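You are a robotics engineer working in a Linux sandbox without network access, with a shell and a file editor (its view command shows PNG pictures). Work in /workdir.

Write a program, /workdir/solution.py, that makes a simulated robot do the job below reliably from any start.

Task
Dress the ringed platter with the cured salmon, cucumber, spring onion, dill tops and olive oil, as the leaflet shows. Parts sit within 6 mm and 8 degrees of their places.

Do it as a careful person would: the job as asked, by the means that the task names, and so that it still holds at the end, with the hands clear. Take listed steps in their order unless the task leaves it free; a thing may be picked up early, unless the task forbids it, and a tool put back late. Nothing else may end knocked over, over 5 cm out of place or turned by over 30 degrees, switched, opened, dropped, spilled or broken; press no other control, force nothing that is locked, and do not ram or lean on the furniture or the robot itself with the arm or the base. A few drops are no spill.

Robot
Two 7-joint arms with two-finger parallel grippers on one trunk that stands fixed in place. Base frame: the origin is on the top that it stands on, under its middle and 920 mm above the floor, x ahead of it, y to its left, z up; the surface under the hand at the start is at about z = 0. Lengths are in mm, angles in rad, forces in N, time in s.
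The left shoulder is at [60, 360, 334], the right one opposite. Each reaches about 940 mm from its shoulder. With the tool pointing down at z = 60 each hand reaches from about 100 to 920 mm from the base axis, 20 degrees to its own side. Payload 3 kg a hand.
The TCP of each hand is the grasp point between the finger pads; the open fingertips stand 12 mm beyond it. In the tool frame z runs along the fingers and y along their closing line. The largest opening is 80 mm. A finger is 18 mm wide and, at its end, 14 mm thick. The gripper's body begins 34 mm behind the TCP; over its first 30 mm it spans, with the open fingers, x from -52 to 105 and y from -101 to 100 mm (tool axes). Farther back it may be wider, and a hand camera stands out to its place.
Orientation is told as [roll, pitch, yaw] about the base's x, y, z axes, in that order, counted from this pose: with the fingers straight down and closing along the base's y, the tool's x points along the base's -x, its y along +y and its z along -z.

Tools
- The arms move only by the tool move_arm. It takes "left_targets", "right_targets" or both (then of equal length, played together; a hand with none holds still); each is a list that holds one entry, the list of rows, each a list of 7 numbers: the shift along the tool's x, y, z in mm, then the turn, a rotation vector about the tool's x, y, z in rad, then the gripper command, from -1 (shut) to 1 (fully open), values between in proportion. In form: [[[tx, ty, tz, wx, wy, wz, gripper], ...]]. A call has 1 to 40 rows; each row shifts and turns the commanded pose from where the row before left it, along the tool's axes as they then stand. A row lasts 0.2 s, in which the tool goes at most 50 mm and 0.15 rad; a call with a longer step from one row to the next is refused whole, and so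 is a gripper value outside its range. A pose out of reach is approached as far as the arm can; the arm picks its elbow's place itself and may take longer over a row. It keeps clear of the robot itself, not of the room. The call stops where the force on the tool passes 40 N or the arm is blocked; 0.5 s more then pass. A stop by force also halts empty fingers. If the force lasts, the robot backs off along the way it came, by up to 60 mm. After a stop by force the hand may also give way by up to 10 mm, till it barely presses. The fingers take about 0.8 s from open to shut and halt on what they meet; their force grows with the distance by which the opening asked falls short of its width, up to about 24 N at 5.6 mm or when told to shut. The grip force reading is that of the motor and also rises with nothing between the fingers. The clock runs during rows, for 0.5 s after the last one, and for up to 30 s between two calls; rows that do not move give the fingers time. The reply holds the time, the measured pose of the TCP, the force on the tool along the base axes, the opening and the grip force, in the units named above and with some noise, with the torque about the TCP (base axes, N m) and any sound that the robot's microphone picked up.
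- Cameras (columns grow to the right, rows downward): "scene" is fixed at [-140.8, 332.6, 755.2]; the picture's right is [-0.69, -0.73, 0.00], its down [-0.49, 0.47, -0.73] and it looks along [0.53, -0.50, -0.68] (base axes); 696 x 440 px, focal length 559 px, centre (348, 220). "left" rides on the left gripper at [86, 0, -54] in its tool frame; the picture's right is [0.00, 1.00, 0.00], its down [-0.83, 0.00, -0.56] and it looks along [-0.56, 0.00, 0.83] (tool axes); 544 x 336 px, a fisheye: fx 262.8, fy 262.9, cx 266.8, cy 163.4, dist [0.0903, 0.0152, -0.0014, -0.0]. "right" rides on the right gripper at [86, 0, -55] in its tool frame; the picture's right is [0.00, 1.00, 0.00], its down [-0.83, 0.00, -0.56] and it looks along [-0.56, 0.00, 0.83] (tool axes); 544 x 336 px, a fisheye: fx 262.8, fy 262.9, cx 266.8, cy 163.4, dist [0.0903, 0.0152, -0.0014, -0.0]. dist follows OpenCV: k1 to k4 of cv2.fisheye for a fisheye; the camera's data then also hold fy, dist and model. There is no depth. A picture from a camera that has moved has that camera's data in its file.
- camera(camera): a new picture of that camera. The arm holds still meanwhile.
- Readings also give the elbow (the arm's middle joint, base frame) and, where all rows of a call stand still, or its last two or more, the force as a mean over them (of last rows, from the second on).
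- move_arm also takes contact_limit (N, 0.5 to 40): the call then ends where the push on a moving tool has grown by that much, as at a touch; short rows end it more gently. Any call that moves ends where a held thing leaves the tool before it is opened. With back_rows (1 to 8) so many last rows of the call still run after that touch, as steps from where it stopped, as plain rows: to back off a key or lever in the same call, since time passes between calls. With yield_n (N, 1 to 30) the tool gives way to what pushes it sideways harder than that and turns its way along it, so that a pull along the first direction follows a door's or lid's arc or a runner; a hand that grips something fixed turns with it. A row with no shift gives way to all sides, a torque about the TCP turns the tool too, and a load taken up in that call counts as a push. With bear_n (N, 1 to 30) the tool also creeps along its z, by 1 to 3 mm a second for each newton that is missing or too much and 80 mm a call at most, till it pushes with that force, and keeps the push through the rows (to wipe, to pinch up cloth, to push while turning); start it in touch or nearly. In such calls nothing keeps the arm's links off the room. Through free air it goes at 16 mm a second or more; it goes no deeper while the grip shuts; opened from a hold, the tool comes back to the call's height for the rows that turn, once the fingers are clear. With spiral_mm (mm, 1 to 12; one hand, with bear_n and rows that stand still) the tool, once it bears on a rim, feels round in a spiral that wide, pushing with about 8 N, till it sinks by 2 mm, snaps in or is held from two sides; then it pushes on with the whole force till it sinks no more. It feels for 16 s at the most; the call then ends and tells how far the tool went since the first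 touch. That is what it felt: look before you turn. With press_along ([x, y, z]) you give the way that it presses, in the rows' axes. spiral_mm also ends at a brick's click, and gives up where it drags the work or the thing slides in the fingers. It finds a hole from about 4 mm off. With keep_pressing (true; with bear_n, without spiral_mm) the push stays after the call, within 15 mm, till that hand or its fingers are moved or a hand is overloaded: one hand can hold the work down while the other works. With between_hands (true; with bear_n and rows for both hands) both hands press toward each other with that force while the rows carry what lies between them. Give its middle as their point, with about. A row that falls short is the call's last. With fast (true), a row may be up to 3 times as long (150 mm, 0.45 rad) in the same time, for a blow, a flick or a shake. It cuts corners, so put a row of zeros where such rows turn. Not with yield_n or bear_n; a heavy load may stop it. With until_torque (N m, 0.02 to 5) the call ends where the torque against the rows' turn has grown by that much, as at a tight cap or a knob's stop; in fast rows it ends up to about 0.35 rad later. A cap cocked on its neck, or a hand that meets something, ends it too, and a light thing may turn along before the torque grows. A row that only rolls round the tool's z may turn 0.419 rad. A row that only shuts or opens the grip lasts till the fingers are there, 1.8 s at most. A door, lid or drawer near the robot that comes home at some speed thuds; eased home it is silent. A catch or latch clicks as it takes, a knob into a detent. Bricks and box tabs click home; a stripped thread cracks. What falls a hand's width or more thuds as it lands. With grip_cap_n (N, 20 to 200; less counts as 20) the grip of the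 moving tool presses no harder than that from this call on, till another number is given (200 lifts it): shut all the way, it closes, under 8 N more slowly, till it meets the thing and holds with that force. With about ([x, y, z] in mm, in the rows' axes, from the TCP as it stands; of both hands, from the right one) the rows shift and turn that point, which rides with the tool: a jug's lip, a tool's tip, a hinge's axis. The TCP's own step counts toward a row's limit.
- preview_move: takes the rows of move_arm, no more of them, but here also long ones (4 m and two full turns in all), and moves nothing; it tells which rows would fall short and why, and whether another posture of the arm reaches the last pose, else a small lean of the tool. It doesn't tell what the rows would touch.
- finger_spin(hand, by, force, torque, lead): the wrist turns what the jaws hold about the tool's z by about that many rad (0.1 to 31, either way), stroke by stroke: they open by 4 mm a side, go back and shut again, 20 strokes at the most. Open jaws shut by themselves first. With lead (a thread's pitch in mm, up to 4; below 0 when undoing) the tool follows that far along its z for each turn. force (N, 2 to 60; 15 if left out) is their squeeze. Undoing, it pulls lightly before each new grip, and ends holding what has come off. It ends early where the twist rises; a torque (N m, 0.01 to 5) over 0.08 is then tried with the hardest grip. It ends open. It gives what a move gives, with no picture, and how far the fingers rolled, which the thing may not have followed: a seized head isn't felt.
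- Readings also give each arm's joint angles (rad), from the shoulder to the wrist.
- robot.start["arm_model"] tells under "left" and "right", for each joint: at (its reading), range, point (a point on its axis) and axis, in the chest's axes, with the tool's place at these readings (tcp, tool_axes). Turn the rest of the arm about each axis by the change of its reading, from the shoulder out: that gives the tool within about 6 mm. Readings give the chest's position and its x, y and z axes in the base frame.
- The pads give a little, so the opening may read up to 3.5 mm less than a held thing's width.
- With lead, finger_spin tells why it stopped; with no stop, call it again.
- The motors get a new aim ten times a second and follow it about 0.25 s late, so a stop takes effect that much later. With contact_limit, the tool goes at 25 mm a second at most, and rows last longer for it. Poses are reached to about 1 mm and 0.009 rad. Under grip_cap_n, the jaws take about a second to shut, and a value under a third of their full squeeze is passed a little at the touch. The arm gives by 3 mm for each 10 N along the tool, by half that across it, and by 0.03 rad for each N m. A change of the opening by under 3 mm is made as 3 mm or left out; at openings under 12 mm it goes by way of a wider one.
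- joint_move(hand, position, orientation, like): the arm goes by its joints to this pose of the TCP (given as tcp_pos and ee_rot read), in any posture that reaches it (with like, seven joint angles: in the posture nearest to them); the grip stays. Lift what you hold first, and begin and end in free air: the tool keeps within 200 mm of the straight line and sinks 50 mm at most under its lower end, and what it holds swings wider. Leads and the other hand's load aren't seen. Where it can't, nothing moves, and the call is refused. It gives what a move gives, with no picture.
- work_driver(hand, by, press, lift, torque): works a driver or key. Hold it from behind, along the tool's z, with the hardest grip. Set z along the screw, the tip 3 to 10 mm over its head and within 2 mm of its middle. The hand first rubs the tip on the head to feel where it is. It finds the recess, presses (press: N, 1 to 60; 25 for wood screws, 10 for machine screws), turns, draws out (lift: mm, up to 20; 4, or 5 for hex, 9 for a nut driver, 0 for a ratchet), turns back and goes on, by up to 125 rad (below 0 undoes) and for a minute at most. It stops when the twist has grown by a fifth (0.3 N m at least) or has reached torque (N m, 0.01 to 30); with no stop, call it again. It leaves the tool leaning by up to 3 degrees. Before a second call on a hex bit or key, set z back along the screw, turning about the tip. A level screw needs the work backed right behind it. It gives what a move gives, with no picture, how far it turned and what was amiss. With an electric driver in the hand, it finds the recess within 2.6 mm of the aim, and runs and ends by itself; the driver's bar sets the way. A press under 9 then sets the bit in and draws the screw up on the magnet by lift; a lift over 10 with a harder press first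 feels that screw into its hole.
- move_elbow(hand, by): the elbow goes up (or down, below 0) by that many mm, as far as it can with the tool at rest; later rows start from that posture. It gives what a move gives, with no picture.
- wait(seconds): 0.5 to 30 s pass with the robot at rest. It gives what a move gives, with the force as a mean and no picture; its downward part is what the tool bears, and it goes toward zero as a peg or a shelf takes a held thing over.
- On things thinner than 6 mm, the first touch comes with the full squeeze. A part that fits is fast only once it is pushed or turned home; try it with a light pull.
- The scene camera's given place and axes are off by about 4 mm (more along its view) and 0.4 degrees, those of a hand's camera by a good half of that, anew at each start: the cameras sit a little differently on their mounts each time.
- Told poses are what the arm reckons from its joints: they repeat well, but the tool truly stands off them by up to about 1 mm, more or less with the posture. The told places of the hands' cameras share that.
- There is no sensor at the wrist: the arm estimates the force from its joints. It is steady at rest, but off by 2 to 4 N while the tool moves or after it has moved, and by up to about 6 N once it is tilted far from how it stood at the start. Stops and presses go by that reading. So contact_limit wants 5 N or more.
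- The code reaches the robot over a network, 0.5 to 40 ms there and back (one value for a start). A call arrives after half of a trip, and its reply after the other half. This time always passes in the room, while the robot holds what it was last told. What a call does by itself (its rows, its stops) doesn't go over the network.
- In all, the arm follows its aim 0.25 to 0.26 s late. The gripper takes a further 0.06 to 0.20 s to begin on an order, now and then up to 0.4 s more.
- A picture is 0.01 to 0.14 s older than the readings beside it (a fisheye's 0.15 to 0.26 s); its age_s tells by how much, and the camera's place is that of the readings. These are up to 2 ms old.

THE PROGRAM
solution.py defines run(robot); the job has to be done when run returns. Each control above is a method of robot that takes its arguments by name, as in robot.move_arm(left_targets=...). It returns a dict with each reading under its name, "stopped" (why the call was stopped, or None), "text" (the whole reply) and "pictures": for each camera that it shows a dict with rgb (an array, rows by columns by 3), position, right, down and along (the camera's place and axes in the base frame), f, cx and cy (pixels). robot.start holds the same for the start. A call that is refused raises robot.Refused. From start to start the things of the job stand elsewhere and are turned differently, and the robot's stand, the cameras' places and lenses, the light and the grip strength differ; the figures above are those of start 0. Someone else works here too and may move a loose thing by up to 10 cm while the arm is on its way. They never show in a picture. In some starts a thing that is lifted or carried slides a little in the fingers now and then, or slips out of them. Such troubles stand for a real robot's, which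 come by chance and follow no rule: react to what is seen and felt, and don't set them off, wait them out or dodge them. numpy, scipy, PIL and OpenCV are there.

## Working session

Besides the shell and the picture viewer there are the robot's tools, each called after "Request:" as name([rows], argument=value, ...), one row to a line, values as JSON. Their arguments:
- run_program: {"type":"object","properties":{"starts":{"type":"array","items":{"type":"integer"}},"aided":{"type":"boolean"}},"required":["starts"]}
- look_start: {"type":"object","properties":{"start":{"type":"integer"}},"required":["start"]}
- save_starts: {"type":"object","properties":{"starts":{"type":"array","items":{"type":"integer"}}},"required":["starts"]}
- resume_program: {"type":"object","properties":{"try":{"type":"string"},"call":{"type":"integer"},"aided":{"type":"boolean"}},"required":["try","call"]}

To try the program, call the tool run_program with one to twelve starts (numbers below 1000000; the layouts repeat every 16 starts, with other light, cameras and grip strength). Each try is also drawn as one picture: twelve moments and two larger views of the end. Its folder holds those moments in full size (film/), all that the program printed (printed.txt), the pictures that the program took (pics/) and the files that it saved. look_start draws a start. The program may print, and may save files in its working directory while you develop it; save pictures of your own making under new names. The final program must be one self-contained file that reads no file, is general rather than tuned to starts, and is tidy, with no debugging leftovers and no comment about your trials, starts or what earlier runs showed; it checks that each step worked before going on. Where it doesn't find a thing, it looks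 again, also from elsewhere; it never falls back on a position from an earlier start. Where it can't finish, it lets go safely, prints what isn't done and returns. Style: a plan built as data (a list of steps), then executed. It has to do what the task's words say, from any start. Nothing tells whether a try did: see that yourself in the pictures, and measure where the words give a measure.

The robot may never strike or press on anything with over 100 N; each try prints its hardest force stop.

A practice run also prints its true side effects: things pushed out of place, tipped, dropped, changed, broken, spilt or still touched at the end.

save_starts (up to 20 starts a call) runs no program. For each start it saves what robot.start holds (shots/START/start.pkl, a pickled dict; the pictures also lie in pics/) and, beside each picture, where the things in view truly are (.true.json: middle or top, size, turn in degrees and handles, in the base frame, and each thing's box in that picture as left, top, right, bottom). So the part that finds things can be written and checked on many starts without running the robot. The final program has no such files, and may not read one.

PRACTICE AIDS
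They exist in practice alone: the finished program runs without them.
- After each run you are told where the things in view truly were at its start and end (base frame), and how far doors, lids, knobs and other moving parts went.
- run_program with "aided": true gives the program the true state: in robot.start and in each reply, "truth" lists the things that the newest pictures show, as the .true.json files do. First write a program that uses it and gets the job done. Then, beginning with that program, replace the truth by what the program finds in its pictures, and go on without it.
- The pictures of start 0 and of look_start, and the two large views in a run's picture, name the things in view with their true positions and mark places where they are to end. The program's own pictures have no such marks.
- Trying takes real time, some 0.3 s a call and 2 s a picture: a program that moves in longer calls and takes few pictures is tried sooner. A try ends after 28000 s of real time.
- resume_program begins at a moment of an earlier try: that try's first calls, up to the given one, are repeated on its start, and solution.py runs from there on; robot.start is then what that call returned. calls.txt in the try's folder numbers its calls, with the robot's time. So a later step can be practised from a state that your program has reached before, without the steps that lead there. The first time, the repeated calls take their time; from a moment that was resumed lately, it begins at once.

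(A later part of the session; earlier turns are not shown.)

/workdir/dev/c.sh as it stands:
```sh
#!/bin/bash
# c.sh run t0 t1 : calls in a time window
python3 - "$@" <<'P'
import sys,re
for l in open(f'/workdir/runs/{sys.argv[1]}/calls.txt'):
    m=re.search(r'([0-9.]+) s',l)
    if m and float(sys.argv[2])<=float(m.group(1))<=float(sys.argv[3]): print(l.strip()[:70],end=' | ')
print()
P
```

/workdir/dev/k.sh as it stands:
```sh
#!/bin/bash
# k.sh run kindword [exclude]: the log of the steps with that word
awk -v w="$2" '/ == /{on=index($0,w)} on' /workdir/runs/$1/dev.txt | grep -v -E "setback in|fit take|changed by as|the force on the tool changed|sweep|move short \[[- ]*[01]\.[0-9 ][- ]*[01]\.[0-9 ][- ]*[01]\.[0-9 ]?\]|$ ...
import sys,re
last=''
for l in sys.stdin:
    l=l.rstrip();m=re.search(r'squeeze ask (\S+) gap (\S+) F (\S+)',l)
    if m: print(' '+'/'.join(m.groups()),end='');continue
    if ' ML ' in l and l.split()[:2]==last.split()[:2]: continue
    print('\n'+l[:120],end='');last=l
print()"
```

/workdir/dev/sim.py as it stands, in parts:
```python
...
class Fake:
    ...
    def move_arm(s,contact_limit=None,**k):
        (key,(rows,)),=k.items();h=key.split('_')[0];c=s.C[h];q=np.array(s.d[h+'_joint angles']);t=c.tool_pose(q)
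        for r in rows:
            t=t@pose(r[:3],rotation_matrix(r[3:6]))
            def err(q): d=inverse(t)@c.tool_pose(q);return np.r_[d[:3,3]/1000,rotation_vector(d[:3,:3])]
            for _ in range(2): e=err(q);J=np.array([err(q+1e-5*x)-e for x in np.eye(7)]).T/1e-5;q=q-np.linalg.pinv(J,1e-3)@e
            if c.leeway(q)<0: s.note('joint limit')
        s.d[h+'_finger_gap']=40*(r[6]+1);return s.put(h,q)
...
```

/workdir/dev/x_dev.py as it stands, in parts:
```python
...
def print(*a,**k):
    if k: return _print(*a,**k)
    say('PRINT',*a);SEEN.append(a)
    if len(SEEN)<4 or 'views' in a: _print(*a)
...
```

Request:
resume_program(try="026_start38", call=523)

```text
start 38: the program ran to its end; ended at 753 s after 145 calls; force stops 1, the hardest at 50 N; side effects: bites roll2 is still touched; picture: runs/027_start38/film.png
truly, at the start (base frame, mm): ringed platter middle [350.0, -320.0, 7.0], turned -90.0 degrees; cucumber cup middle [193.0, -296.0, 13.0], turned -80.0 degrees; salmon roll middle [304.0, -565.0, 23.0], turned 128.0 degrees; dill top middle [425.0, -144.0, 6.0], turned -48.0 degrees; cucumber ribbon curl middle [357.0, -138.0, 14.0], turned -79.0 degrees; spring onion brush middle [509.0, -48.0, 37.0], turned -89.0 degrees; cucumber cup middle [173.0, -83.0, 19.0], turned 103.0 degrees; salmon roll middle [186.0, -406.0, 15.0], turned -117.0 degrees; dill top middle [433.0, -51.0, 6.0], turned 95.0 degrees; cucumber ribbon curl middle [342.0, -58.0, 14.0], turned 106.0 degrees; spring onion brush middle [510.0, -112.0, 37.0], turned -89.0 degrees; cucumber cup middle [174.0, -162.0, 20.0], turned -74.0 degrees; salmon roll middle [495.0, -596.0, 15.0], turned -75.0 degrees; dill top middle [527.0, -269.0,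 6.0], turned 154.0 degrees; cucumber ribbon curl middle [273.0, -169.0, 22.0], turned 50.0 degrees; spring onion brush middle [511.0, -176.0, 37.0], turned -89.0 degrees
truly, at the end (base frame, mm): ringed platter middle [351.0, -320.0, 7.0], turned -90.0 degrees; cucumber cup middle [418.0, -319.0, 22.0], turned -60.0 degrees; salmon roll middle [316.0, -261.0, 33.0], turned 31.0 degrees; dill top middle [425.0, -144.0, 6.0], turned -48.0 degrees; cucumber ribbon curl middle [385.0, -261.0, 23.0], turned -107.0 degrees; spring onion brush middle [509.0, -48.0, 37.0], turned -89.0 degrees; cucumber cup middle [316.0, -376.0, 22.0], turned 88.0 degrees; salmon roll middle [232.0, -396.0, 14.0], turned 124.0 degrees; dill top middle [433.0, -51.0, 6.0], turned 95.0 degrees; cucumber ribbon curl middle [385.0, -377.0, 23.0], turned 75.0 degrees; spring onion brush middle [510.0, -112.0, 37.0], turned -89.0 degrees; cucumber cup middle [317.0, -261.0, 22.0], turned -83.0 degrees; salmon roll middle [495.0, -596.0, 15.0], turned -71.0 degrees; dill top middle [527.0, -269.0, 6.0], turned 154.0 degrees; cucumber ribbon curl middle [283.0, -320.0, 23.0], turned 12.0 degrees; spring onion brush middle [511.0, -176.0, 37.0], turned -89.0 degrees
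37.8
['stopped', 'text', 'every row is in reach', 'pictures']

ask 27 False: 27.2/0.0 None/None None/None None/None None/None None/None None/None None/None None/None None/None None/None None/None None/None None/None None/None None/None None/None None/None None/None None/None None/None None/None dt -734.0
ask 26.5 False: 26.6/0.9 None/None None/None None/None None/None None/None None/None None/None None/None None/None None/None None/None None/None None/None None/None None/None None/None None/None None/None None/None None/None None/None dt -737.7
ask 26 False: 26.2/1.5 None/None None/None None/None None/None None/None None/None None/None None/None None/None None/None None/None None/None None/None None/None None/None None/None None/None None/None None/None None/None None/None dt -741.4
ask 25.5 False: 25.9/1.4 None/None None/None None/None None/None None/None None/None None/None None/None None/None None/None None/None None/None None/None None/None None/None None/None None/None None/None None/None None/None None/None dt -745.2
ask 25 False: 25.6/1.4 None/None None/None None/None None/None None/None None/None None/None None/None None/None None/None None/None None/None None/None None/None None/None None/None None/None None/None None/None None/None None/None dt -748.9
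ask 24.5 False: 25.0/3.0 None/None None/None None/None None/None None/None None/None None/None None/None None/None None/None None/None None/None None/None None/None None/None None/None None/None None/None None/None None/None None/None dt -752.2
```

```bash
cd /workdir/dev; grep -h "v100 squeeze" ../runs/026_start46/dev.txt; grep -h "v96 squeeze" ../runs/026_start40/dev.txt;  grep -h "v112 squeeze" ../runs/026_start39/dev.txt; for x in "46 v100" "40 v96"; do set -- $x; t=$(grep -h "$2 squeeze" ../runs/026_start$1/dev.txt | awk '{print $1}'); ./c.sh 026_start$1 $((t-4)) $((t+2)); done; cat > ../solution.py <<'E'
import random
def run(robot):
    side='right'
    def g(x,dz=0,**k): return robot.move_arm(**{side+'_targets':[[[0,0,dz,0,0,0,x/40-1]]]},**k)
    def s(d): return f"{d[side+'_finger_gap']}/{d[side+'_grip_force']}"+'L'*bool(d['stopped'])
    print(robot.start[side+'_finger_gap'])
    for a in (27.4,27,26.7,26.4,26.1,25.8,25.5):
        print('\nask',a,end=': ')
        for k in range(8):
            g(37+k*.27);d=g(a);e=g(a,.05*(-1)**k);x,y=s(d),s(e)
            print(x+('>'+y if e['stopped'] or abs(d[side+'_grip_force']-e[side+'_grip_force'])>.6 else ''),end=' ')
            if e[side+'_grip_force']>8: return
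E
```

```text
   634 v100 squeeze ask 25.5 gap 21.1 F 14.0
   604 v96 squeeze ask 25.5 gap 25.2 F 11.6
   682 v112 squeeze ask 25.5 gap 21.3 F 14.5
443 630.1 s move_arm | 444 630.8 s move_arm | 445 632.5 s move_arm | 446 633.2 s move_arm | 447 634.4 s move_arm | 
426 600.4 s move_arm | 427 601.1 s move_arm | 428 602.9 s move_arm | 429 603.6 s move_arm | 430 604.5 s move_arm | 431 605.0 s move_arm | 
```

Request:
resume_program(try="026_start46", call=446)

```text
start 46: the program ran to its end; ended at 788 s after 168 calls; force stops 0; side effects: bites roll2 is still touched; picture: runs/028_start46/film.png
truly, at the start (base frame, mm): ringed platter middle [350.0, -170.0, 7.0], turned -90.0 degrees; cucumber cup middle [212.0, 109.0, 21.0], turned -90.0 degrees; salmon roll middle [171.0, -335.0, 15.0], turned 32.0 degrees; dill top middle [537.0, 42.0, 6.0], turned -31.0 degrees; cucumber ribbon curl middle [273.0, 109.0, 22.0], turned -90.0 degrees; spring onion brush middle [495.0, 88.0, 37.0], turned -90.0 degrees; cucumber cup middle [176.0, -6.0, 21.0], turned 72.0 degrees; salmon roll middle [180.0, -445.0, 15.0], turned 158.0 degrees; dill top middle [680.0, 84.0, 6.0], turned -67.0 degrees; cucumber ribbon curl middle [321.0, 10.0, 18.0], turned -15.0 degrees; spring onion brush middle [495.0, 24.0, 37.0], turned -90.0 degrees; cucumber cup middle [411.0, 39.0, 13.0], turned -31.0 degrees; salmon roll middle [360.0, -433.0, 23.0], turned -172.0 degrees; dill top middle [454.0, 135.0, 6.0], turned 173.0 degrees; cucumber ribbon curl middle [178.0, -157.0, 14.0], turned -107.0 degrees; spring onion brush middle [495.0, -40.0, 37.0], turned -90.0 degrees
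truly, at the end (base frame, mm): ringed platter middle [350.0, -170.0, 7.0], turned -90.0 degrees; cucumber cup middle [316.0, -229.0, 22.0], turned 42.0 degrees; salmon roll middle [171.0, -335.0, 15.0], turned 32.0 degrees; dill top middle [537.0, 42.0, 6.0], turned -31.0 degrees; cucumber ribbon curl middle [383.0, -228.0, 23.0], turned -157.0 degrees; spring onion brush middle [495.0, 88.0, 37.0], turned -90.0 degrees; cucumber cup middle [315.0, -110.0, 22.0], turned 71.0 degrees; salmon roll middle [180.0, -445.0, 15.0], turned 158.0 degrees; dill top middle [680.0, 84.0, 6.0], turned -67.0 degrees; cucumber ribbon curl middle [384.0, -110.0, 23.0], turned 48.0 degrees; spring onion brush middle [495.0, 24.0, 37.0], turned -90.0 degrees; cucumber cup middle [418.0, -169.0, 22.0], turned -30.0 degrees; salmon roll middle [359.0, -434.0, 23.0], turned -167.0 degrees; dill top middle [454.0, 135.0, 6.0], turned 173.0 degrees; cucumber ribbon curl middle [283.0, -170.0, 23.0], turned -94.0 degrees; spring onion brush middle [495.0, -40.0, 37.0], turned -90.0 degrees
37.3

ask 27.4: 27.7/0.8 27.4/0.2 27.4/0.1 27.4/0.0 27.4/0.1 27.4/0.0 27.4/0.0 27.4/0.0 
ask 27: 27.4/0.0 27.4/0.0 27.4/0.2 27.4/0.1 27.4/0.2 27.4/0.1 27.4/0.0 27.4/0.0 
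ask 26.7: 27.0/1.9 27.2/0.4 27.2/0.0 27.2/0.0 27.2/0.1 27.2/0.0 27.2/0.1 27.2/0.1 
ask 26.4: 26.6/1.6 24.8/2.7>24.7/2.1 25.4/3.4 26.8/0.7 26.8/0.1 26.8/0.0 26.8/0.0 26.8/0.1 
ask 26.1: 26.6/2.2 26.6/2.2>26.6/3.1 26.6/2.7 26.6/2.6 26.6/3.0>26.6/2.3 26.6/2.4 26.6/2.8 26.6/2.3>26.6/2.9 
ask 25.8: 26.6/3.0 26.6/2.9 26.6/2.6>26.6/3.4 26.6/2.0 26.6/2.2 26.6/3.0>26.6/2.0 26.6/2.2 26.6/2.2 
ask 25.5: 21.1/13.9>25.6/0.1 25.7/0.1>25.7/1.6 25.7/0.4 25.7/0.0 25.7/0.0 25.7/0.1 25.7/0.0 25.7/0.2
```

Request:
resume_program(try="026_start40", call=429)

```text
start 40: the program ran to its end; ended at 754 s after 168 calls; force stops 0; side effects: none; picture: runs/029_start40/film.png
truly, at the start (base frame, mm): ringed platter middle [350.0, -170.0, 7.0], turned -90.0 degrees; cucumber cup middle [203.0, 76.0, 21.0], turned 11.0 degrees; salmon roll middle [191.0, -461.0, 19.0], turned -120.0 degrees; dill top middle [512.0, -97.0, 6.0], turned 22.0 degrees; cucumber ribbon curl middle [620.0, 89.0, 14.0], turned 120.0 degrees; spring onion brush middle [498.0, 112.0, 37.0], turned -88.0 degrees; cucumber cup middle [425.0, -1.0, 13.0], turned 41.0 degrees; salmon roll middle [510.0, -307.0, 15.0], turned 73.0 degrees; dill top middle [391.0, 90.0, 6.0], turned 115.0 degrees; cucumber ribbon curl middle [304.0, 36.0, 22.0], turned -94.0 degrees; spring onion brush middle [500.0, 48.0, 37.0], turned -88.0 degrees; cucumber cup middle [175.0, -147.0, 13.0], turned -26.0 degrees; salmon roll middle [454.0, -426.0, 15.0], turned 60.0 degrees; dill top middle [501.0, -185.0, 6.0], turned -20.0 degrees; cucumber ribbon curl middle [188.0, -270.0, 14.0], turned -155.0 degrees; spring onion brush middle [503.0, -16.0, 37.0], turned -88.0 degrees
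truly, at the end (base frame, mm): ringed platter middle [350.0, -170.0, 7.0], turned -90.0 degrees; cucumber cup middle [316.0, -228.0, 22.0], turned 123.0 degrees; salmon roll middle [191.0, -461.0, 19.0], turned -120.0 degrees; dill top middle [512.0, -97.0, 6.0], turned 22.0 degrees; cucumber ribbon curl middle [382.0, -229.0, 23.0], turned 39.0 degrees; spring onion brush middle [498.0, 112.0, 37.0], turned -88.0 degrees; cucumber cup middle [418.0, -171.0, 22.0], turned 38.0 degrees; salmon roll middle [511.0, -306.0, 15.0], turned 81.0 degrees; dill top middle [391.0, 90.0, 6.0], turned 115.0 degrees; cucumber ribbon curl middle [384.0, -111.0, 23.0], turned -85.0 degrees; spring onion brush middle [500.0, 48.0, 37.0], turned -88.0 degrees; cucumber cup middle [317.0, -110.0, 22.0], turned 101.0 degrees; salmon roll middle [454.0, -426.0, 15.0], turned 60.0 degrees; dill top middle [501.0, -185.0, 6.0], turned -20.0 degrees; cucumber ribbon curl middle [283.0, -170.0, 23.0], turned -24.0 degrees; spring onion brush middle [503.0, -16.0, 37.0], turned -88.0 degrees
37.9

ask 27.4: 26.2/3.2 27.1/1.0 27.4/1.3 27.6/0.4>27.6/1.2 25.9/3.0 27.1/0.8 27.4/0.7 27.6/0.4>27.6/1.3 
ask 27: 26.9/0.8L 27.1/0.9>27.1/1.2L 27.4/1.4>27.4/0.4 25.9/2.6 27.1/0.7>27.1/1.3 27.4/1.2 25.9/3.0 26.9/1.4L>26.9/0.7 
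ask 26.7: 25.7/4.0>25.4/3.1 26.6/1.7L 26.9/0.4>26.9/1.2 25.7/3.4 26.9/1.3L 27.1/0.7>26.9/1.3 25.4/3.7>25.4/2.7 26.6/1.4 
ask 26.4: 25.2/2.6 26.4/1.6 26.9/1.3 25.2/2.9 26.4/0.6>26.4/2.1 25.0/2.9 26.4/1.4>26.4/2.2 26.9/2.9>26.9/0.9 
ask 26.1: 26.2/1.5L 26.6/1.7 26.2/1.7L 26.4/1.4>26.4/2.0 25.2/3.7>25.2/3.1 26.4/1.3>26.6/2.3 25.0/2.7 26.4/1.2>26.4/1.9 
ask 25.8: 25.9/1.9 24.0/6.5>27.1/1.0 25.0/3.0>25.0/3.7 26.4/2.1>26.4/1.4 25.9/2.1L 26.2/1.4>26.4/2.0 21.6/22.3>25.7/0.1 25.7/0.1 
ask 25.5: 25.7/0.1 25.7/0.0 25.7/0.0 25.7/0.0 25.7/0.1 25.7/0.1 25.7/0.0 25.7/0.1
```

```bash
cd /workdir/dev; for w in oil " cup" curl onion; do echo "# $w"; for s in 32 34 38 39 40 41 43 46; do ./k.sh 026_start$s "$w" | grep -oE "[0-9.]+/[0-9.]+/[0-9.]+|slipped|left the tool" | sed 's/left the tool/L/' | tr '\n' ' '; echo -n "| "; done; echo; done; for s in 34 41; do ./k.sh 026_start$s oil; done; grep -h -B6 -A3 "passed its limit" ../runs/026_start38/dev.txt | cut -c1-150
```

```text
# oil
45.0/47.9/17.5 | 45.0/48.5/19.0 | 45.0/49.0/9.1 | 45.0/47.4/16.6 | 45.0/47.0/20.1 | 45.0/47.7/18.4 | 45.0/48.7/18.3 | 45.0/48.4/16.5 | 
#  cup
43.0/44.6/8.9 43.0/44.6/6.8 43.0/44.9/9.7 | 43.0/45.0/9.8 43.0/44.5/5.1 43.0/44.8/9.3 | 43.0/44.8/6.3 43.0/44.5/4.2 43.0/44.2/3.8 | 43.0/44.4/6.4 43.0/44.5/8.3 43.0/44.4/5.2 | 43.0/45.1/8.3 43.0/44.4/6.6 43.0/44.9/9.6 | 43.0/44.7/8.1 43.0/44.3/6.1 43.0/44.1/3.7 | 43.0/44.7/5.5 43.0/44.7/5.1 43.0/44.4/5.2 | 43.0/44.8/7.4 43.0/44.8/5.7 43.0/44.6/5.1 | 
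# curl
41.3/42.6/7.0 41.3/42.2/7.7 41.3/42.2/4.1 L slipped 41.3/43.2/9.6 | 41.3/42.7/7.3 41.3/42.8/7.8 41.3/43.2/8.9 | 41.3/42.2/3.0 41.3/43.8/6.4 41.3/42.6/5.3 | 41.3/42.9/7.2 41.3/43.2/10.3 41.3/43.0/7.7 | 41.3/42.2/6.0 41.3/43.2/8.9 41.3/42.5/6.3 | 41.3/43.0/7.1 41.3/43.5/9.2 41.3/43.3/8.2 | 41.3/42.9/4.8 41.3/43.5/9.0 41.3/42.6/3.9 | 41.3/43.6/9.0 41.3/43.6/10.0 41.3/43.6/7.9 | 
# onion
10.5/11.2/4.0 10.5/11.2/15.4 10.5/11.6/15.8 | 10.5/11.8/4.9 10.5/12.1/15.1 10.5/11.9/4.3 | 10.5/11.8/9.5 10.5/11.5/9.2 10.5/11.8/3.5 | 10.5/12.2/10.9 10.5/11.8/11.3 10.5/12.0/5.5 | 10.5/12.0/6.2 10.5/12.5/6.5 10.5/12.0/6.6 | 10.5/12.4/6.6 10.5/12.2/5.7 10.5/12.0/7.0 | 10.5/11.9/10.9 10.5/12.2/4.2 10.5/11.9/10.9 | 10.5/11.5/11.3 10.5/11.5/11.6 10.5/11.9/11.1 | 

v22 == the olive oil dish on the middle ring
v25 inspect dish [328. -360.9 18.2] t18
v25 plan right Seat cost 0.8 lean -12 axis 6 h 22 off 0 w 48.0 45.0/48.5/19.0
v28 ML [-2.9 -0.5 -2.4] 0 deg a0.48 dish [347.2 -70.3 75.3] t0 [0.1 0.2 0. ]
v28 P the middle ring: it has shifted in the fingers
v28 == the olive oil dish on the middle ring
v28 P the middle ring: the right hand cannot set its part down as it holds it
v28 == the olive oil dish on the middle ring
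v28 P the middle ring: the right hand cannot set its part down as it holds it
v28 == the olive oil dish on the middle ring
v31 GONE dish [361.6 -67.8 41.1] t78 inspect
v31 inspect None None
v34 inspect dish [351.9 -70. 22.5] t0

v22 == the olive oil dish on the middle ring
v25 inspect dish [193.6 -524.1 16.2] t13
v25 plan right Seat cost 0.7 lean -13 axis -0 h 22 off 0 w 48.0 45.0/47.7/18.4
v28 ML [2.8 0.1 -1.4] 0 deg a0.53 dish [353.3 -221. 77. ] t0 [0.7 -0.6 0.1]
v28 P the middle ring: it has shifted in the fingers
v28 == the olive oil dish on the middle ring
v28 P the middle ring: the right hand cannot set its part down as it holds it
v28 == the olive oil dish on the middle ring
v28 P the middle ring: the right hand cannot set its part down as it holds it
v28 == the olive oil dish on the middle ring
v31 inspect None None
v34 inspect dish [347.8 -221.1 22.5] t0
   100 v22 == the olive oil dish on the middle ring
   140 v25 inspect dish [ 467.8 -497.8   13.5] t0  n 16
   140 v25 plan right Seat cost 0.0 lean 6 axis 6 h 22 off 0 w 48.0
   143 v26  fit take moved [-0.4 -0.4 -0. ] 0 deg a0.70 dish [ 467.4 -498.2   13.5] t0 
   147 v26 move short [ 0.2 -0.1  0.9] F 0.2
   150 v26 move short [ 0.3 -0.8  0.8] F 0.0
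   150 v26   STOP move_arm row 1 (right hand): the force on the tool passed its limit at 50
   150 v26 squeeze ask 45.0 gap 49.0 F 9.1
   164 v28  fit measure_load moved [ 1.5  0.2 -2.5] 0 deg a0.70 dish [ 351.  -319.8   76. ] t0  [-0.3  0.2 -0. ] [0.1 0.1 0. ]
   167 v28 move short [ 0.6 -0.5  0.4] F 21.1
```

```bash
cd /workdir/dev; ./c.sh 026_start38 143 152; awk '$1>=143 && $1<=151' ../runs/026_start38/dev.txt | cut -c1-100; for s in 32 34 38 39 40 41 43 46; do echo "#### $s"; ./k.sh 026_start$s dill "measure_load" | sed -E 's/( [0-9.]+\/[0-9.]+\/0.[0-3])+( [0-9.]+\/[0-9.]+\/[0-9.]+)/ ..\2/; s/\| err//; s/ == the dill top on//; s/cost [0-9.]* //' | head -40; done
```

```text
85 143.2 s wait | 86 143.2 s camera | 87 144.1 s move_arm | 88 145.8 s move_arm | 89 146.6 s move_arm | 90 148.8 s move_arm | 91 149.6 s move_arm | 92 150.4 s move_arm | 
   143 v26  fit take moved [-0.4 -0.4 -0. ] 0 deg a0.70 dish [ 467.4 -498.2   13.5] t0 
   147 v26 move short [ 0.2 -0.1  0.9] F 0.2
   150 v26 move short [ 0.3 -0.8  0.8] F 0.0
   150 v26   STOP move_arm row 1 (right hand): the force on the tool passed its limit at 50
   150 v26 squeeze ask 45.0 gap 49.0 F 9.1
#### 32

v189 ring 1
v192 inspect top [500.6 -136.7 9.1] t77  [-0.4 2.3 3.1] T78
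v192 plan right StopoverFalse lean -1 axis -77 h 58 off 2 w 34.8 .. 29.4/29.0/0.4 28.4/29.0/1.9
v196 inspect top [464.6 -483.3 9.4] t77  [1.6 1.7 3.4] T78
v196 plan right Seat lean 35 axis -42 h 58 off 4 w 32.8 30.8/31.0/1.0 30.4/30.7/1.5 30.1/30.4/3.0
v197 STOP move_arm row 6 (right hand): the held thing left the tool; the commanded
v197 P ring 1: it has slipped out of the fingers
v201 search [464.9 -484.1 63.8] 16 top [459.1 -490.6 8.8] t79
v201 ring 1
v204 inspect top [493.8 -326. 9.3] t77  [0.8 2. 3.3] T78
v204 plan right StopoverFalse lean -1 axis -78 h 58 off 2 w 34.8 .. 31.4/31.0/0.6 30.4/30.7/1.8
v208 inspect top [241.4 21.9 17.3] t77  [-0.6 1.9 3.3] T78
v208 plan right Seat lean 35 axis -42 h 58 off 4 w 32.8 30.8/31.0/0.9 30.4/30.7/1.9
v215 MS [0.2 -0. 0. ] 0 deg a0.68 top [423.4 -219.3 54.6] t4  [3.4 -0.3 0.6] T4
v215 ring 3
v218 inspect top [572. 73.2 9.8] t77  [-2. 1.2 3.8] T78
v218 plan right Seat lean 29 axis -48 h 58 off 4 w 32.8 30.8/31.0/1.0 30.4/30.7/1.7
v225 MS [10.4 3.1 -0. ] 0 deg a0.36 top [327.1 -155. 54. ] t4  [16.1 8. 0. ] T8
v228 MS [-2.8 -3.7 0. ] 0 deg a0.89 top [313.9 -161.8 54. ] t4  [2.9 1.2 0. ] T8
v228 ring 5
v231 inspect top [458.8 -490.2 9.1] t78  [1.8 1.8 3.1] T78
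v231 plan right Seat lean 36 axis -42 h 58 off 4 w 32.8 30.8/31.4/0.4 30.8/30.0/5.0
v238 MS [-0.6 -3.4 0. ] 0 deg a0.74 top [322.8 -282.4 54.7] t4  [3.8 -2.4 0.7] T9
v241 PRINT 241 views 1750 s
#### 34

v190 ring 1
v193 inspect top [502.9 -18.9 9.3] t78  [-1.1 -0.9 3.3] T78
v193 plan right StopoverFalse lean 0 axis -73 h 58 off 2 w 34.8 .. 27.1/26.8/1.0 27.1/26.9/0.7 27.1/27.0/0.9
v194 P ring 1: the fingers found nothing to hold
v194 ring 1
v197 inspect top [505.3 -150.3 9. ] t78  [1.3 0.7 3. ] T78
v197 plan right StopoverFalse lean -0 axis -73 h 58 off 2 w 34.8 32.8/31.6/4.9
v201 inspect top [465.3 -336.5 9.8] t78  [0.3 -0.5 3.8] T78
v201 plan right Seat lean 42 axis -36 h 58 off 4 w 32.8 30.8/31.0/1.3 30.4/30.5/1.9
v202 STOP move_arm row 1 (right hand): the held thing left the tool; the commanded
v208 MS [-0.3 0.3 0. ] 0 deg a0.86 top [419.6 -71. 54.6] t4  [1.6 -1. 0.6] T5
v208 ring 3
v211 inspect top [621.3 188. 10.1] t78  [0.3 -1. 4.1] T78
v211 plan left StopoverFalse lean -15 axis 58 h 60 off 4 w 34.8 .. 27.1/26.6/0.4 27.1/26.6/0.1 27.1/26.6/0.1
v212 P ring 3: the fingers found nothing to hold
v212 ring 3
v215 inspect top [503. -19.3 9.3] t78  [-2. -0.3 3.3] T78
v215 plan right StopoverFalse lean 15 axis 90 h 58 off 4 w 34.8 .. 27.1/27.5/0.1
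v216 P ring 3: the fingers found nothing to hold
v216 ring 3
v219 inspect top [621.8 189. 9.9] t78  [-0.2 -1. 3.9] T78
v219 plan right StopoverFalse lean 38 axis -39 h 61 off 3 w 34.8 .. 29.9/29.8/0.8 29.2/29.3/2.0
v223 inspect top [465. -339.5 9.7] t78  [-2. -1.5 3.7] T78
v223 plan right Seat lean 36 axis -42 h 58 off 4 w 32.8 .. 30.4/30.4/2.1
v230 MS [-3.7 -3.9 0. ] 0 deg a0.43 top [314.6 -14.4 54.2] t5  [2.6 -0.4 0.2] T9
v233 MS [-3.9 -4.8 0. ] 0 deg a0.69 top [314.4 -15.3 54.2] t5  [2.4 -1.3 0.2] T9
v233 ring 5
v236 inspect top [503.2 -19.5 9.5] t78  [-1.8 -0.5 3.5] T78
v236 plan left StopoverFalse lean 16 axis 90 h 58 off 4 w 34.8 .. 32.2/32.8/0.1
v237 P ring 5: the fingers found nothing to hold
v237 ring 5
v240 inspect top [503.4 -19.7 9.2] t78  [-1.6 -0.7 3.2] T78
v240 plan right StopoverFalse lean 15 axis 90 h 58 off 4 w 34.8 .. 27.4/27.1/0.4 27.1/27.2/0.7 27.1/27.2/0.1
v241 P ring 5: the fingers found nothing to hold
v241 ring 5
v244 inspect top [503.6 -20.1 9.5] t78  [-1.4 -0.1 3.5] T78
v244 plan left StopoverFalse lean 16 axis 90 h 58 off 4 w 34.8 .. 32.2/32.8/0.0
v245 P ring 5: the fingers found nothing to hold
v245 ring 5
#### 38

v162 ring 1
v165 inspect top [525.6 -269.2 8.9] t78  [-1.4 -0.2 2.9] T78
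v165 plan right StopoverFalse lean 19 axis 90 h 58 off 4 w 34.8 .. 27.2/26.9/0.8 27.1/27.2/0.7 27.1/27.2/0.1
v166 P ring 1: the fingers found nothing to hold
v166 ring 1
v169 inspect top [426.4 -143.9 9.6] t78  [1.4 0.1 3.6] T78
v169 plan right Seat lean 24 axis -54 h 61 off 4 w 32.8 30.8/30.4/4.3
v176 MS [0.6 -0.4 0. ] 0 deg a0.75 top [421.7 -320.5 54.4] t4  [2.7 -1.5 0.4] T6
v176 ring 3
v179 inspect top [431.5 -50.4 9.6] t77  [-1.5 0.6 3.6] T78
v179 plan right Seat lean 29 axis -48 h 58 off 4 w 32.8 30.8/31.4/1.0 30.8/30.1/4.0
v186 MS [0.5 0.1 0. ] 0 deg a0.89 top [320.4 -259.2 54.9] t5  [2.4 0.8 0.9] T8
v186 ring 5
v189 inspect top [525.4 -269. 9.7] t77  [-0.6 0. 3.7] T78
v189 plan left StopoverFalse lean 20 axis 90 h 58 off 4 w 34.8 .. 29.5/30.1/0.2
v190 P ring 5: the fingers found nothing to hold
v190 ring 5
v193 inspect top [525.3 -269.4 9.2] t77  [-0.7 -0.4 3.2] T78
v193 plan right StopoverFalse lean 20 axis 90 h 58 off 4 w 34.8 .. 29.5/30.1/0.0
v194 P ring 5: the fingers found nothing to hold
v194 ring 5
v197 inspect top [525.3 -269.3 9.6] t77  [-0.7 -0.3 3.6] T78
v197 plan right StopoverFalse lean 12 axis -58 h 60 off 5 w 34.8 .. 27.2/27.5/0.1
v198 P ring 5: the fingers found nothing to hold
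v198 ring 5
v201 inspect top [525.9 -269.8 9.4] t78  [-1.1 -0.8 3.4] T78
v201 plan left StopoverFalse lean 19 axis 90 h 58 off 4 w 34.8 .. 29.5/30.1/0.0
v202 P ring 5: the fingers found nothing to hold
v202 ring 5
v205 inspect top [525.8 -270.1 9.2] t77  [-1.2 -1.1 3.2] T78
v205 plan right StopoverFalse lean 20 axis 90 h 58 off 4 w 34.8 .. 27.1/26.9/0.8 27.1/26.9/0.6 27.1/26.9/0.0
v206 P ring 5: the fingers found nothing to hold
v206 ring 5
v209 inspect top [525.6 -271.3 9.8] t77  [-1.4 -0.3 3.8] T78
v209 plan left StopoverFalse lean 12 axis -58 h 60 off 5 w 34.8 .. 29.5/30.1/0.1
v210 P ring 5: the fingers found nothing to hold
v210 ring 5
v213 inspect top [525.6 -271.1 8.7] t79  [-1.4 -0.1 2.7] T78
v213 plan left StopoverFalse lean 19 axis 90 h 58 off 4 w 34.8 .. 29.5/30.1/0.0
#### 39

v172 ring 1
v175 inspect top [434.2 159.3 9.5] t77  [0.2 1.3 3.5] T78
v175 plan right StopoverFalse lean 1 axis 73 h 58 off 2 w 34.8 .. 27.5/28.1/0.1
v176 P ring 1: the fingers found nothing to hold
v176 ring 1
v179 inspect top [598.1 101.2 8.4] t78  [0.1 -1.8 2.4] T78
v179 plan right Seat lean 24 axis -54 h 61 off 4 w 32.8 30.8/28.3/19.3
v186 MS [-0.5 0.4 0. ] 0 deg a0.43 top [420. -119.1 54.9] t5  [2. 0.9 0.9] T4
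v189 MS [0.4 -0.1 -0. ] 0 deg a0.58 top [420.8 -119.6 54.9] t5  [2.8 0.4 0.9] T4
v189 ring 3
v192 inspect top [508.7 170.3 41. ] t0  [2.7 1.3 0. ] T3
v192 plan right Seat lean -6 axis -6 h 58 off 0 w 32.8
v193 P ring 3: the dill top is not where it was
v193 ring 3
v196 inspect top [433.8 159.8 9.5] t77  [0.8 0.8 3.5] T78
v196 plan right StopoverFalse lean 1 axis 73 h 58 off 2 w 34.8 32.8/32.1/4.1
v200 inspect top [239.8 68. 16.6] t78  [0.8 1. 2.6] T78
v200 plan right Seat lean 36 axis -42 h 59 off 4 w 32.8 30.8/28.3/19.0
v207 MS [-1.2 -3.4 0. ] 0 deg a0.42 top [318.5 -61.4 54.3] t4  [2.5 0.6 0.3] T6
v210 MS [-0.9 -3.8 0. ] 0 deg a0.57 top [318.8 -61.7 54.3] t4  [2.8 0.3 0.3] T6
v210 ring 5
v213 inspect top [508.5 170.2 41. ] t0  [2.5 1.2 0. ] T3
v213 plan right Seat lean -6 axis -6 h 58 off 0 w 32.8
v214 P ring 5: the dill top is not where it was
v214 ring 5
v217 inspect top [508.8 170.2 41. ] t0  [2.8 1.2 0. ] T3
v217 plan right Seat lean -6 axis -6 h 58 off 0 w 32.8
v218 P ring 5: the dill top is not where it was
v218 ring 5
v221 inspect top [508.7 170.3 41. ] t0  [2.7 1.3 0. ] T3
v221 plan right Seat lean -6 axis -6 h 58 off 0 w 32.8
v222 P ring 5: the dill top is not where it was
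v222 ring 5
v225 inspect top [508.5 170.2 41. ] t0  [2.5 1.2 0. ] T3
v225 plan right Seat lean -6 axis -6 h 58 off 0 w 32.8
v226 P ring 5: the dill top is not where it was
v226 ring 5
v229 inspect top [508.8 170.3 41. ] t0  [2.8 1.3 0. ] T3
v229 plan right Seat lean -6 axis -6 h 58 off 0 w 32.8
#### 40

v183 ring 1
v186 inspect top [502.3 -185.8 9.1] t78  [1.3 -0.8 3.1] T78
v186 plan right StopoverFalse lean 0 axis 73 h 58 off 2 w 34.8 .. 27.5/28.1/0.0
v187 P ring 1: the fingers found nothing to hold
v187 ring 1
v190 inspect top [513.4 -97.2 8.8] t78  [1.4 -0.2 2.8] T78
v190 plan right StopoverFalse lean 0 axis -77 h 58 off 2 w 34.8 .. 32.5/32.2/1.2
v191 STOP move_arm row 1 (right hand): the held thing left the tool; the commanded 31.6/31.7/1.9
v194 inspect top [239.2 30.8 16.6] t78  [0.2 0.8 2.6] T78
v194 plan right Seat lean 42 axis -36 h 58 off 4 w 32.8 30.8/31.0/1.1 30.4/30.5/2.6
v201 MS [0.9 -0.7 0. ] 0 deg a0.81 top [420.1 -169.8 54.5] t4  [3.1 -0.8 0.5] T6
v201 ring 3
v204 inspect top [391. 90.1 9. ] t77  [0. 0.1 3. ] T78
v204 plan right Seat lean 29 axis -48 h 61 off 4 w 32.8 .. 30.6/30.7/2.0
v211 MS [-1.2 -3.4 0. ] 0 deg a0.47 top [317.6 -112.5 53.7] t5  [3.6 0.5 -0.3] T8
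v211 ring 5
v214 inspect top [502. -185.2 8.8] t78  [2. -0.2 2.8] T78
v214 plan right StopoverFalse lean 5 axis 73 h 59 off 4 w 34.8 32.8/33.1/2.6
v218 inspect top [238.3 31.5 16.8] t78  [1.3 0.5 2.8] T78
v218 plan right Seat lean 36 axis -42 h 58 off 4 w 32.8 30.8/31.2/0.4 30.6/30.7/2.3
v225 MS [-0.2 0.5 0. ] 0 deg a0.71 top [318.2 -226.5 53.9] t4  [2.2 -0.5 -0.1] T8
v228 PRINT 228 views 1581 s
#### 41

v198 ring 1
v201 inspect top [594. 13.2 8.4] t77  [-2. -0.8 2.4] T78
v201 plan right Seat lean 35 axis -42 h 58 off 4 w 32.8 30.8/31.1/0.7 30.5/30.7/2.3
v208 MS [0. -0.4 0. ] 0 deg a0.80 top [421.3 -218.7 54.2] t4  [2.3 -0.7 0.2] T9
v208 ring 3
v211 inspect top [463.2 67.5 20.3] t111  [-2.8 -2.5 -1.7] T111
v211 plan right StopoverFalse lean 9 axis -102 h 57 off 4 w 34.8 .. 27.1/27.5/0.1
v212 P ring 3: the fingers found nothing to hold
v212 ring 3
v215 inspect top [596.3 103. 8.3] t78  [-1.7 1. 2.3] T78
v215 plan left Seat lean 30 axis -48 h 61 off 4 w 32.8 30.8/31.1/0.6 30.5/30.4/1.5 29.8/30.2/3.0
v222 MS [0.3 -4.4 0. ] 0 deg a0.70 top [318.2 -163.3 55. ] t5  [0.2 0.7 1. ] T5
v222 ring 5
v225 inspect top [464.5 72.8 21. ] t113  [-2.5 -3.2 -2. ] T113
v225 plan right StopoverFalse lean 1 axis 114 h 57 off 2 w 34.8 .. 27.1/27.5/0.0
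v226 P ring 5: the fingers found nothing to hold
v226 ring 5
v229 inspect top [464.4 77. 21. ] t112  [-1.6 -3. -2. ] T113
v229 plan right StopoverFalse lean 10 axis -102 h 57 off 4 w 34.8 .. 27.1/27.5/0.0
v230 P ring 5: the fingers found nothing to hold
v230 ring 5
v233 inspect top [464.4 81.6 21.1] t113  [-0.6 -3.4 -1.9] T113
v233 plan right StopoverFalse lean 1 axis 114 h 57 off 2 w 34.8 .. 27.1/27.5/0.1
v234 P ring 5: the fingers found nothing to hold
v234 ring 5
v237 inspect top [463.1 86.4 19.9] t110  [0.1 -3.6 -2.1] T110
v237 plan right StopoverFalse lean 8 axis -102 h 57 off 4 w 34.8 .. 27.1/27.5/0.0
v238 P ring 5: the fingers found nothing to hold
v238 ring 5
v241 inspect top [465.2 97.2 8.2] t77  [1.2 -2.8 -0.8] T78
v241 plan left StopoverFalse lean 1 axis 73 h 58 off 2 w 34.8 .. 27.1/27.1/0.0
v242 P ring 5: the fingers found nothing to hold
v242 ring 5
v245 inspect top [467.6 95.6 7.9] t78  [1.6 -2.4 -1.1] T78
v245 plan left StopoverFalse lean 0 axis -73 h 58 off 2 w 34.8 .. 27.1/27.1/0.0
v246 P ring 5: the fingers found nothing to hold
v246 ring 5
v249 inspect top [469.3 96. 9. ] t77  [1.3 -2. -0. ] T78
v249 plan right StopoverFalse lean -20 axis -90 h 58 off 4 w 34.8 .. 27.1/27.5/0.1
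#### 43

v166 ring 1
v169 inspect top [438.4 -61.2 10.9] t74  [-1.6 0.8 4.9] T78
v169 plan right StopoverFalse lean -4 axis -73 h 58 off 2 w 34.8 .. 27.5/28.1/0.1
v170 P ring 1: the fingers found nothing to hold
v170 ring 1
v173 inspect top [423.8 43.3 10.2] t77  [0.8 1.3 4.2] T78
v173 plan right StopoverFalse lean 1 axis 77 h 58 off 2 w 34.8 .. 32.5/32.2/0.5 31.6/31.9/1.5 31.3/31.6/2.9
v177 inspect top [239.1 21.6 16.9] t78  [0.1 0.6 2.9] T78
v177 plan right Seat lean 42 axis -36 h 58 off 4 w 32.8 30.8/31.0/0.7 30.4/30.7/1.4 30.1/30.4/2.1
v184 MS [-0.5 -1. 0. ] 0 deg a0.49 top [420.6 -220.1 54.4] t5  [2.6 -2.1 0.4] T9
v184 ring 3
v187 inspect top [571.3 15.9 10.2] t78  [-1.7 0.9 4.2] T78
v187 plan left Seat lean 48 axis -30 h 64 off 4 w 32.8 30.8/31.0/0.7 30.4/30.7/1.2 30.1/30.2/1.6
v194 MS [1.6 0.3 -0. ] 0 deg a0.73 top [318.6 -157.1 55. ] t4  [0.6 2.9 1. ] T9
v194 ring 5
v197 inspect top [438.7 -61.3 9.9] t77  [-1.3 0.7 3.9] T78
v197 plan right StopoverFalse lean 1 axis 73 h 58 off 2 w 34.8 .. 27.5/28.1/0.0
v198 P ring 5: the fingers found nothing to hold
v198 ring 5
v201 inspect top [438.9 -61.3 9.6] t77  [-1.1 0.7 3.6] T78
v201 plan left StopoverFalse lean -1 axis -73 h 58 off 2 w 34.8 .. 27.5/28.1/0.2
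v202 P ring 5: the fingers found nothing to hold
v202 ring 5
v205 inspect top [438.5 -61.3 9.4] t78  [-1.5 0.7 3.4] T78
v205 plan left StopoverFalse lean 0 axis 73 h 58 off 2 w 34.8 .. 27.5/28.1/0.0
v206 P ring 5: the fingers found nothing to hold
v206 ring 5
v209 inspect top [438.9 -61.3 9.5] t78  [-1.1 0.7 3.5] T78
v209 plan right StopoverFalse lean 15 axis -58 h 60 off 4 w 34.8 .. 27.5/28.1/0.0
v210 P ring 5: the fingers found nothing to hold
v210 ring 5
v213 inspect top [438.8 -62.4 9.7] t78  [-1.2 0.6 3.7] T78
v213 plan right StopoverFalse lean 0 axis 73 h 58 off 2 w 34.8 .. 27.5/28.1/0.1
v214 P ring 5: the fingers found nothing to hold
v214 ring 5
v217 inspect top [438.8 -62.6 9.4] t77  [-1.2 0.4 3.4] T78
v217 plan right StopoverFalse lean -20 axis -90 h 58 off 4 w 34.8 .. 27.5/28.1/0.1
v218 P ring 5: the fingers found nothing to hold
v218 ring 5
#### 46

v168 ring 1
v171 inspect top [538.6 41.8 9.7] t77  [1.6 -0.2 3.7] T78
v171 plan right StopoverFalse lean 13 axis 90 h 25 off 8 w 4.0 3.4/3.4/0.7 .. 3.2/3.4/1.6
v175 inspect top [239.3 30.7 17. ] t78  [1.3 -0.3 3. ] T78
v175 plan right Seat lean 36 axis -42 h 58 off 4 w 32.8 30.8/31.1/0.9 30.5/30.8/1.9
v182 MS [-0.1 -0.8 0. ] 0 deg a0.88 top [422.2 -166.3 55.4] t5  [3.2 -0.3 1.4] T9
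v182 ring 3
v185 inspect top [452.4 135.3 9.6] t77  [-1.6 0.3 3.6] T78
v185 plan right Seat lean 29 axis -48 h 61 off 4 w 32.8 30.8/31.0/1.0 30.4/30.6/1.9
v194 MS [0.3 -3.8 0. ] 0 deg a0.86 top [318.9 -111.2 54.5] t4  [3.9 -0.2 0.5] T8
v194 ring 5
v197 inspect top [681.5 83.2 10.4] t77  [1.5 -0.8 4.4] T78
v197 plan left StopoverFalse lean -20 axis -90 h 58 off 4 w 34.8 32.8/33.1/1.9
v201 inspect top [237.9 10.9 17. ] t78  [-1.1 -0.1 3. ] T78
v201 plan right Seat lean 36 axis -42 h 58 off 4 w 32.8 30.8/31.0/1.0 30.4/30.6/1.3 30.0/30.6/2.1
v208 MS [1. -1.1 -0. ] 0 deg a0.78 top [321.1 -229.4 54.3] t4  [3.1 -1.4 0.3] T9
v211 PRINT 211 views 1597 s
```

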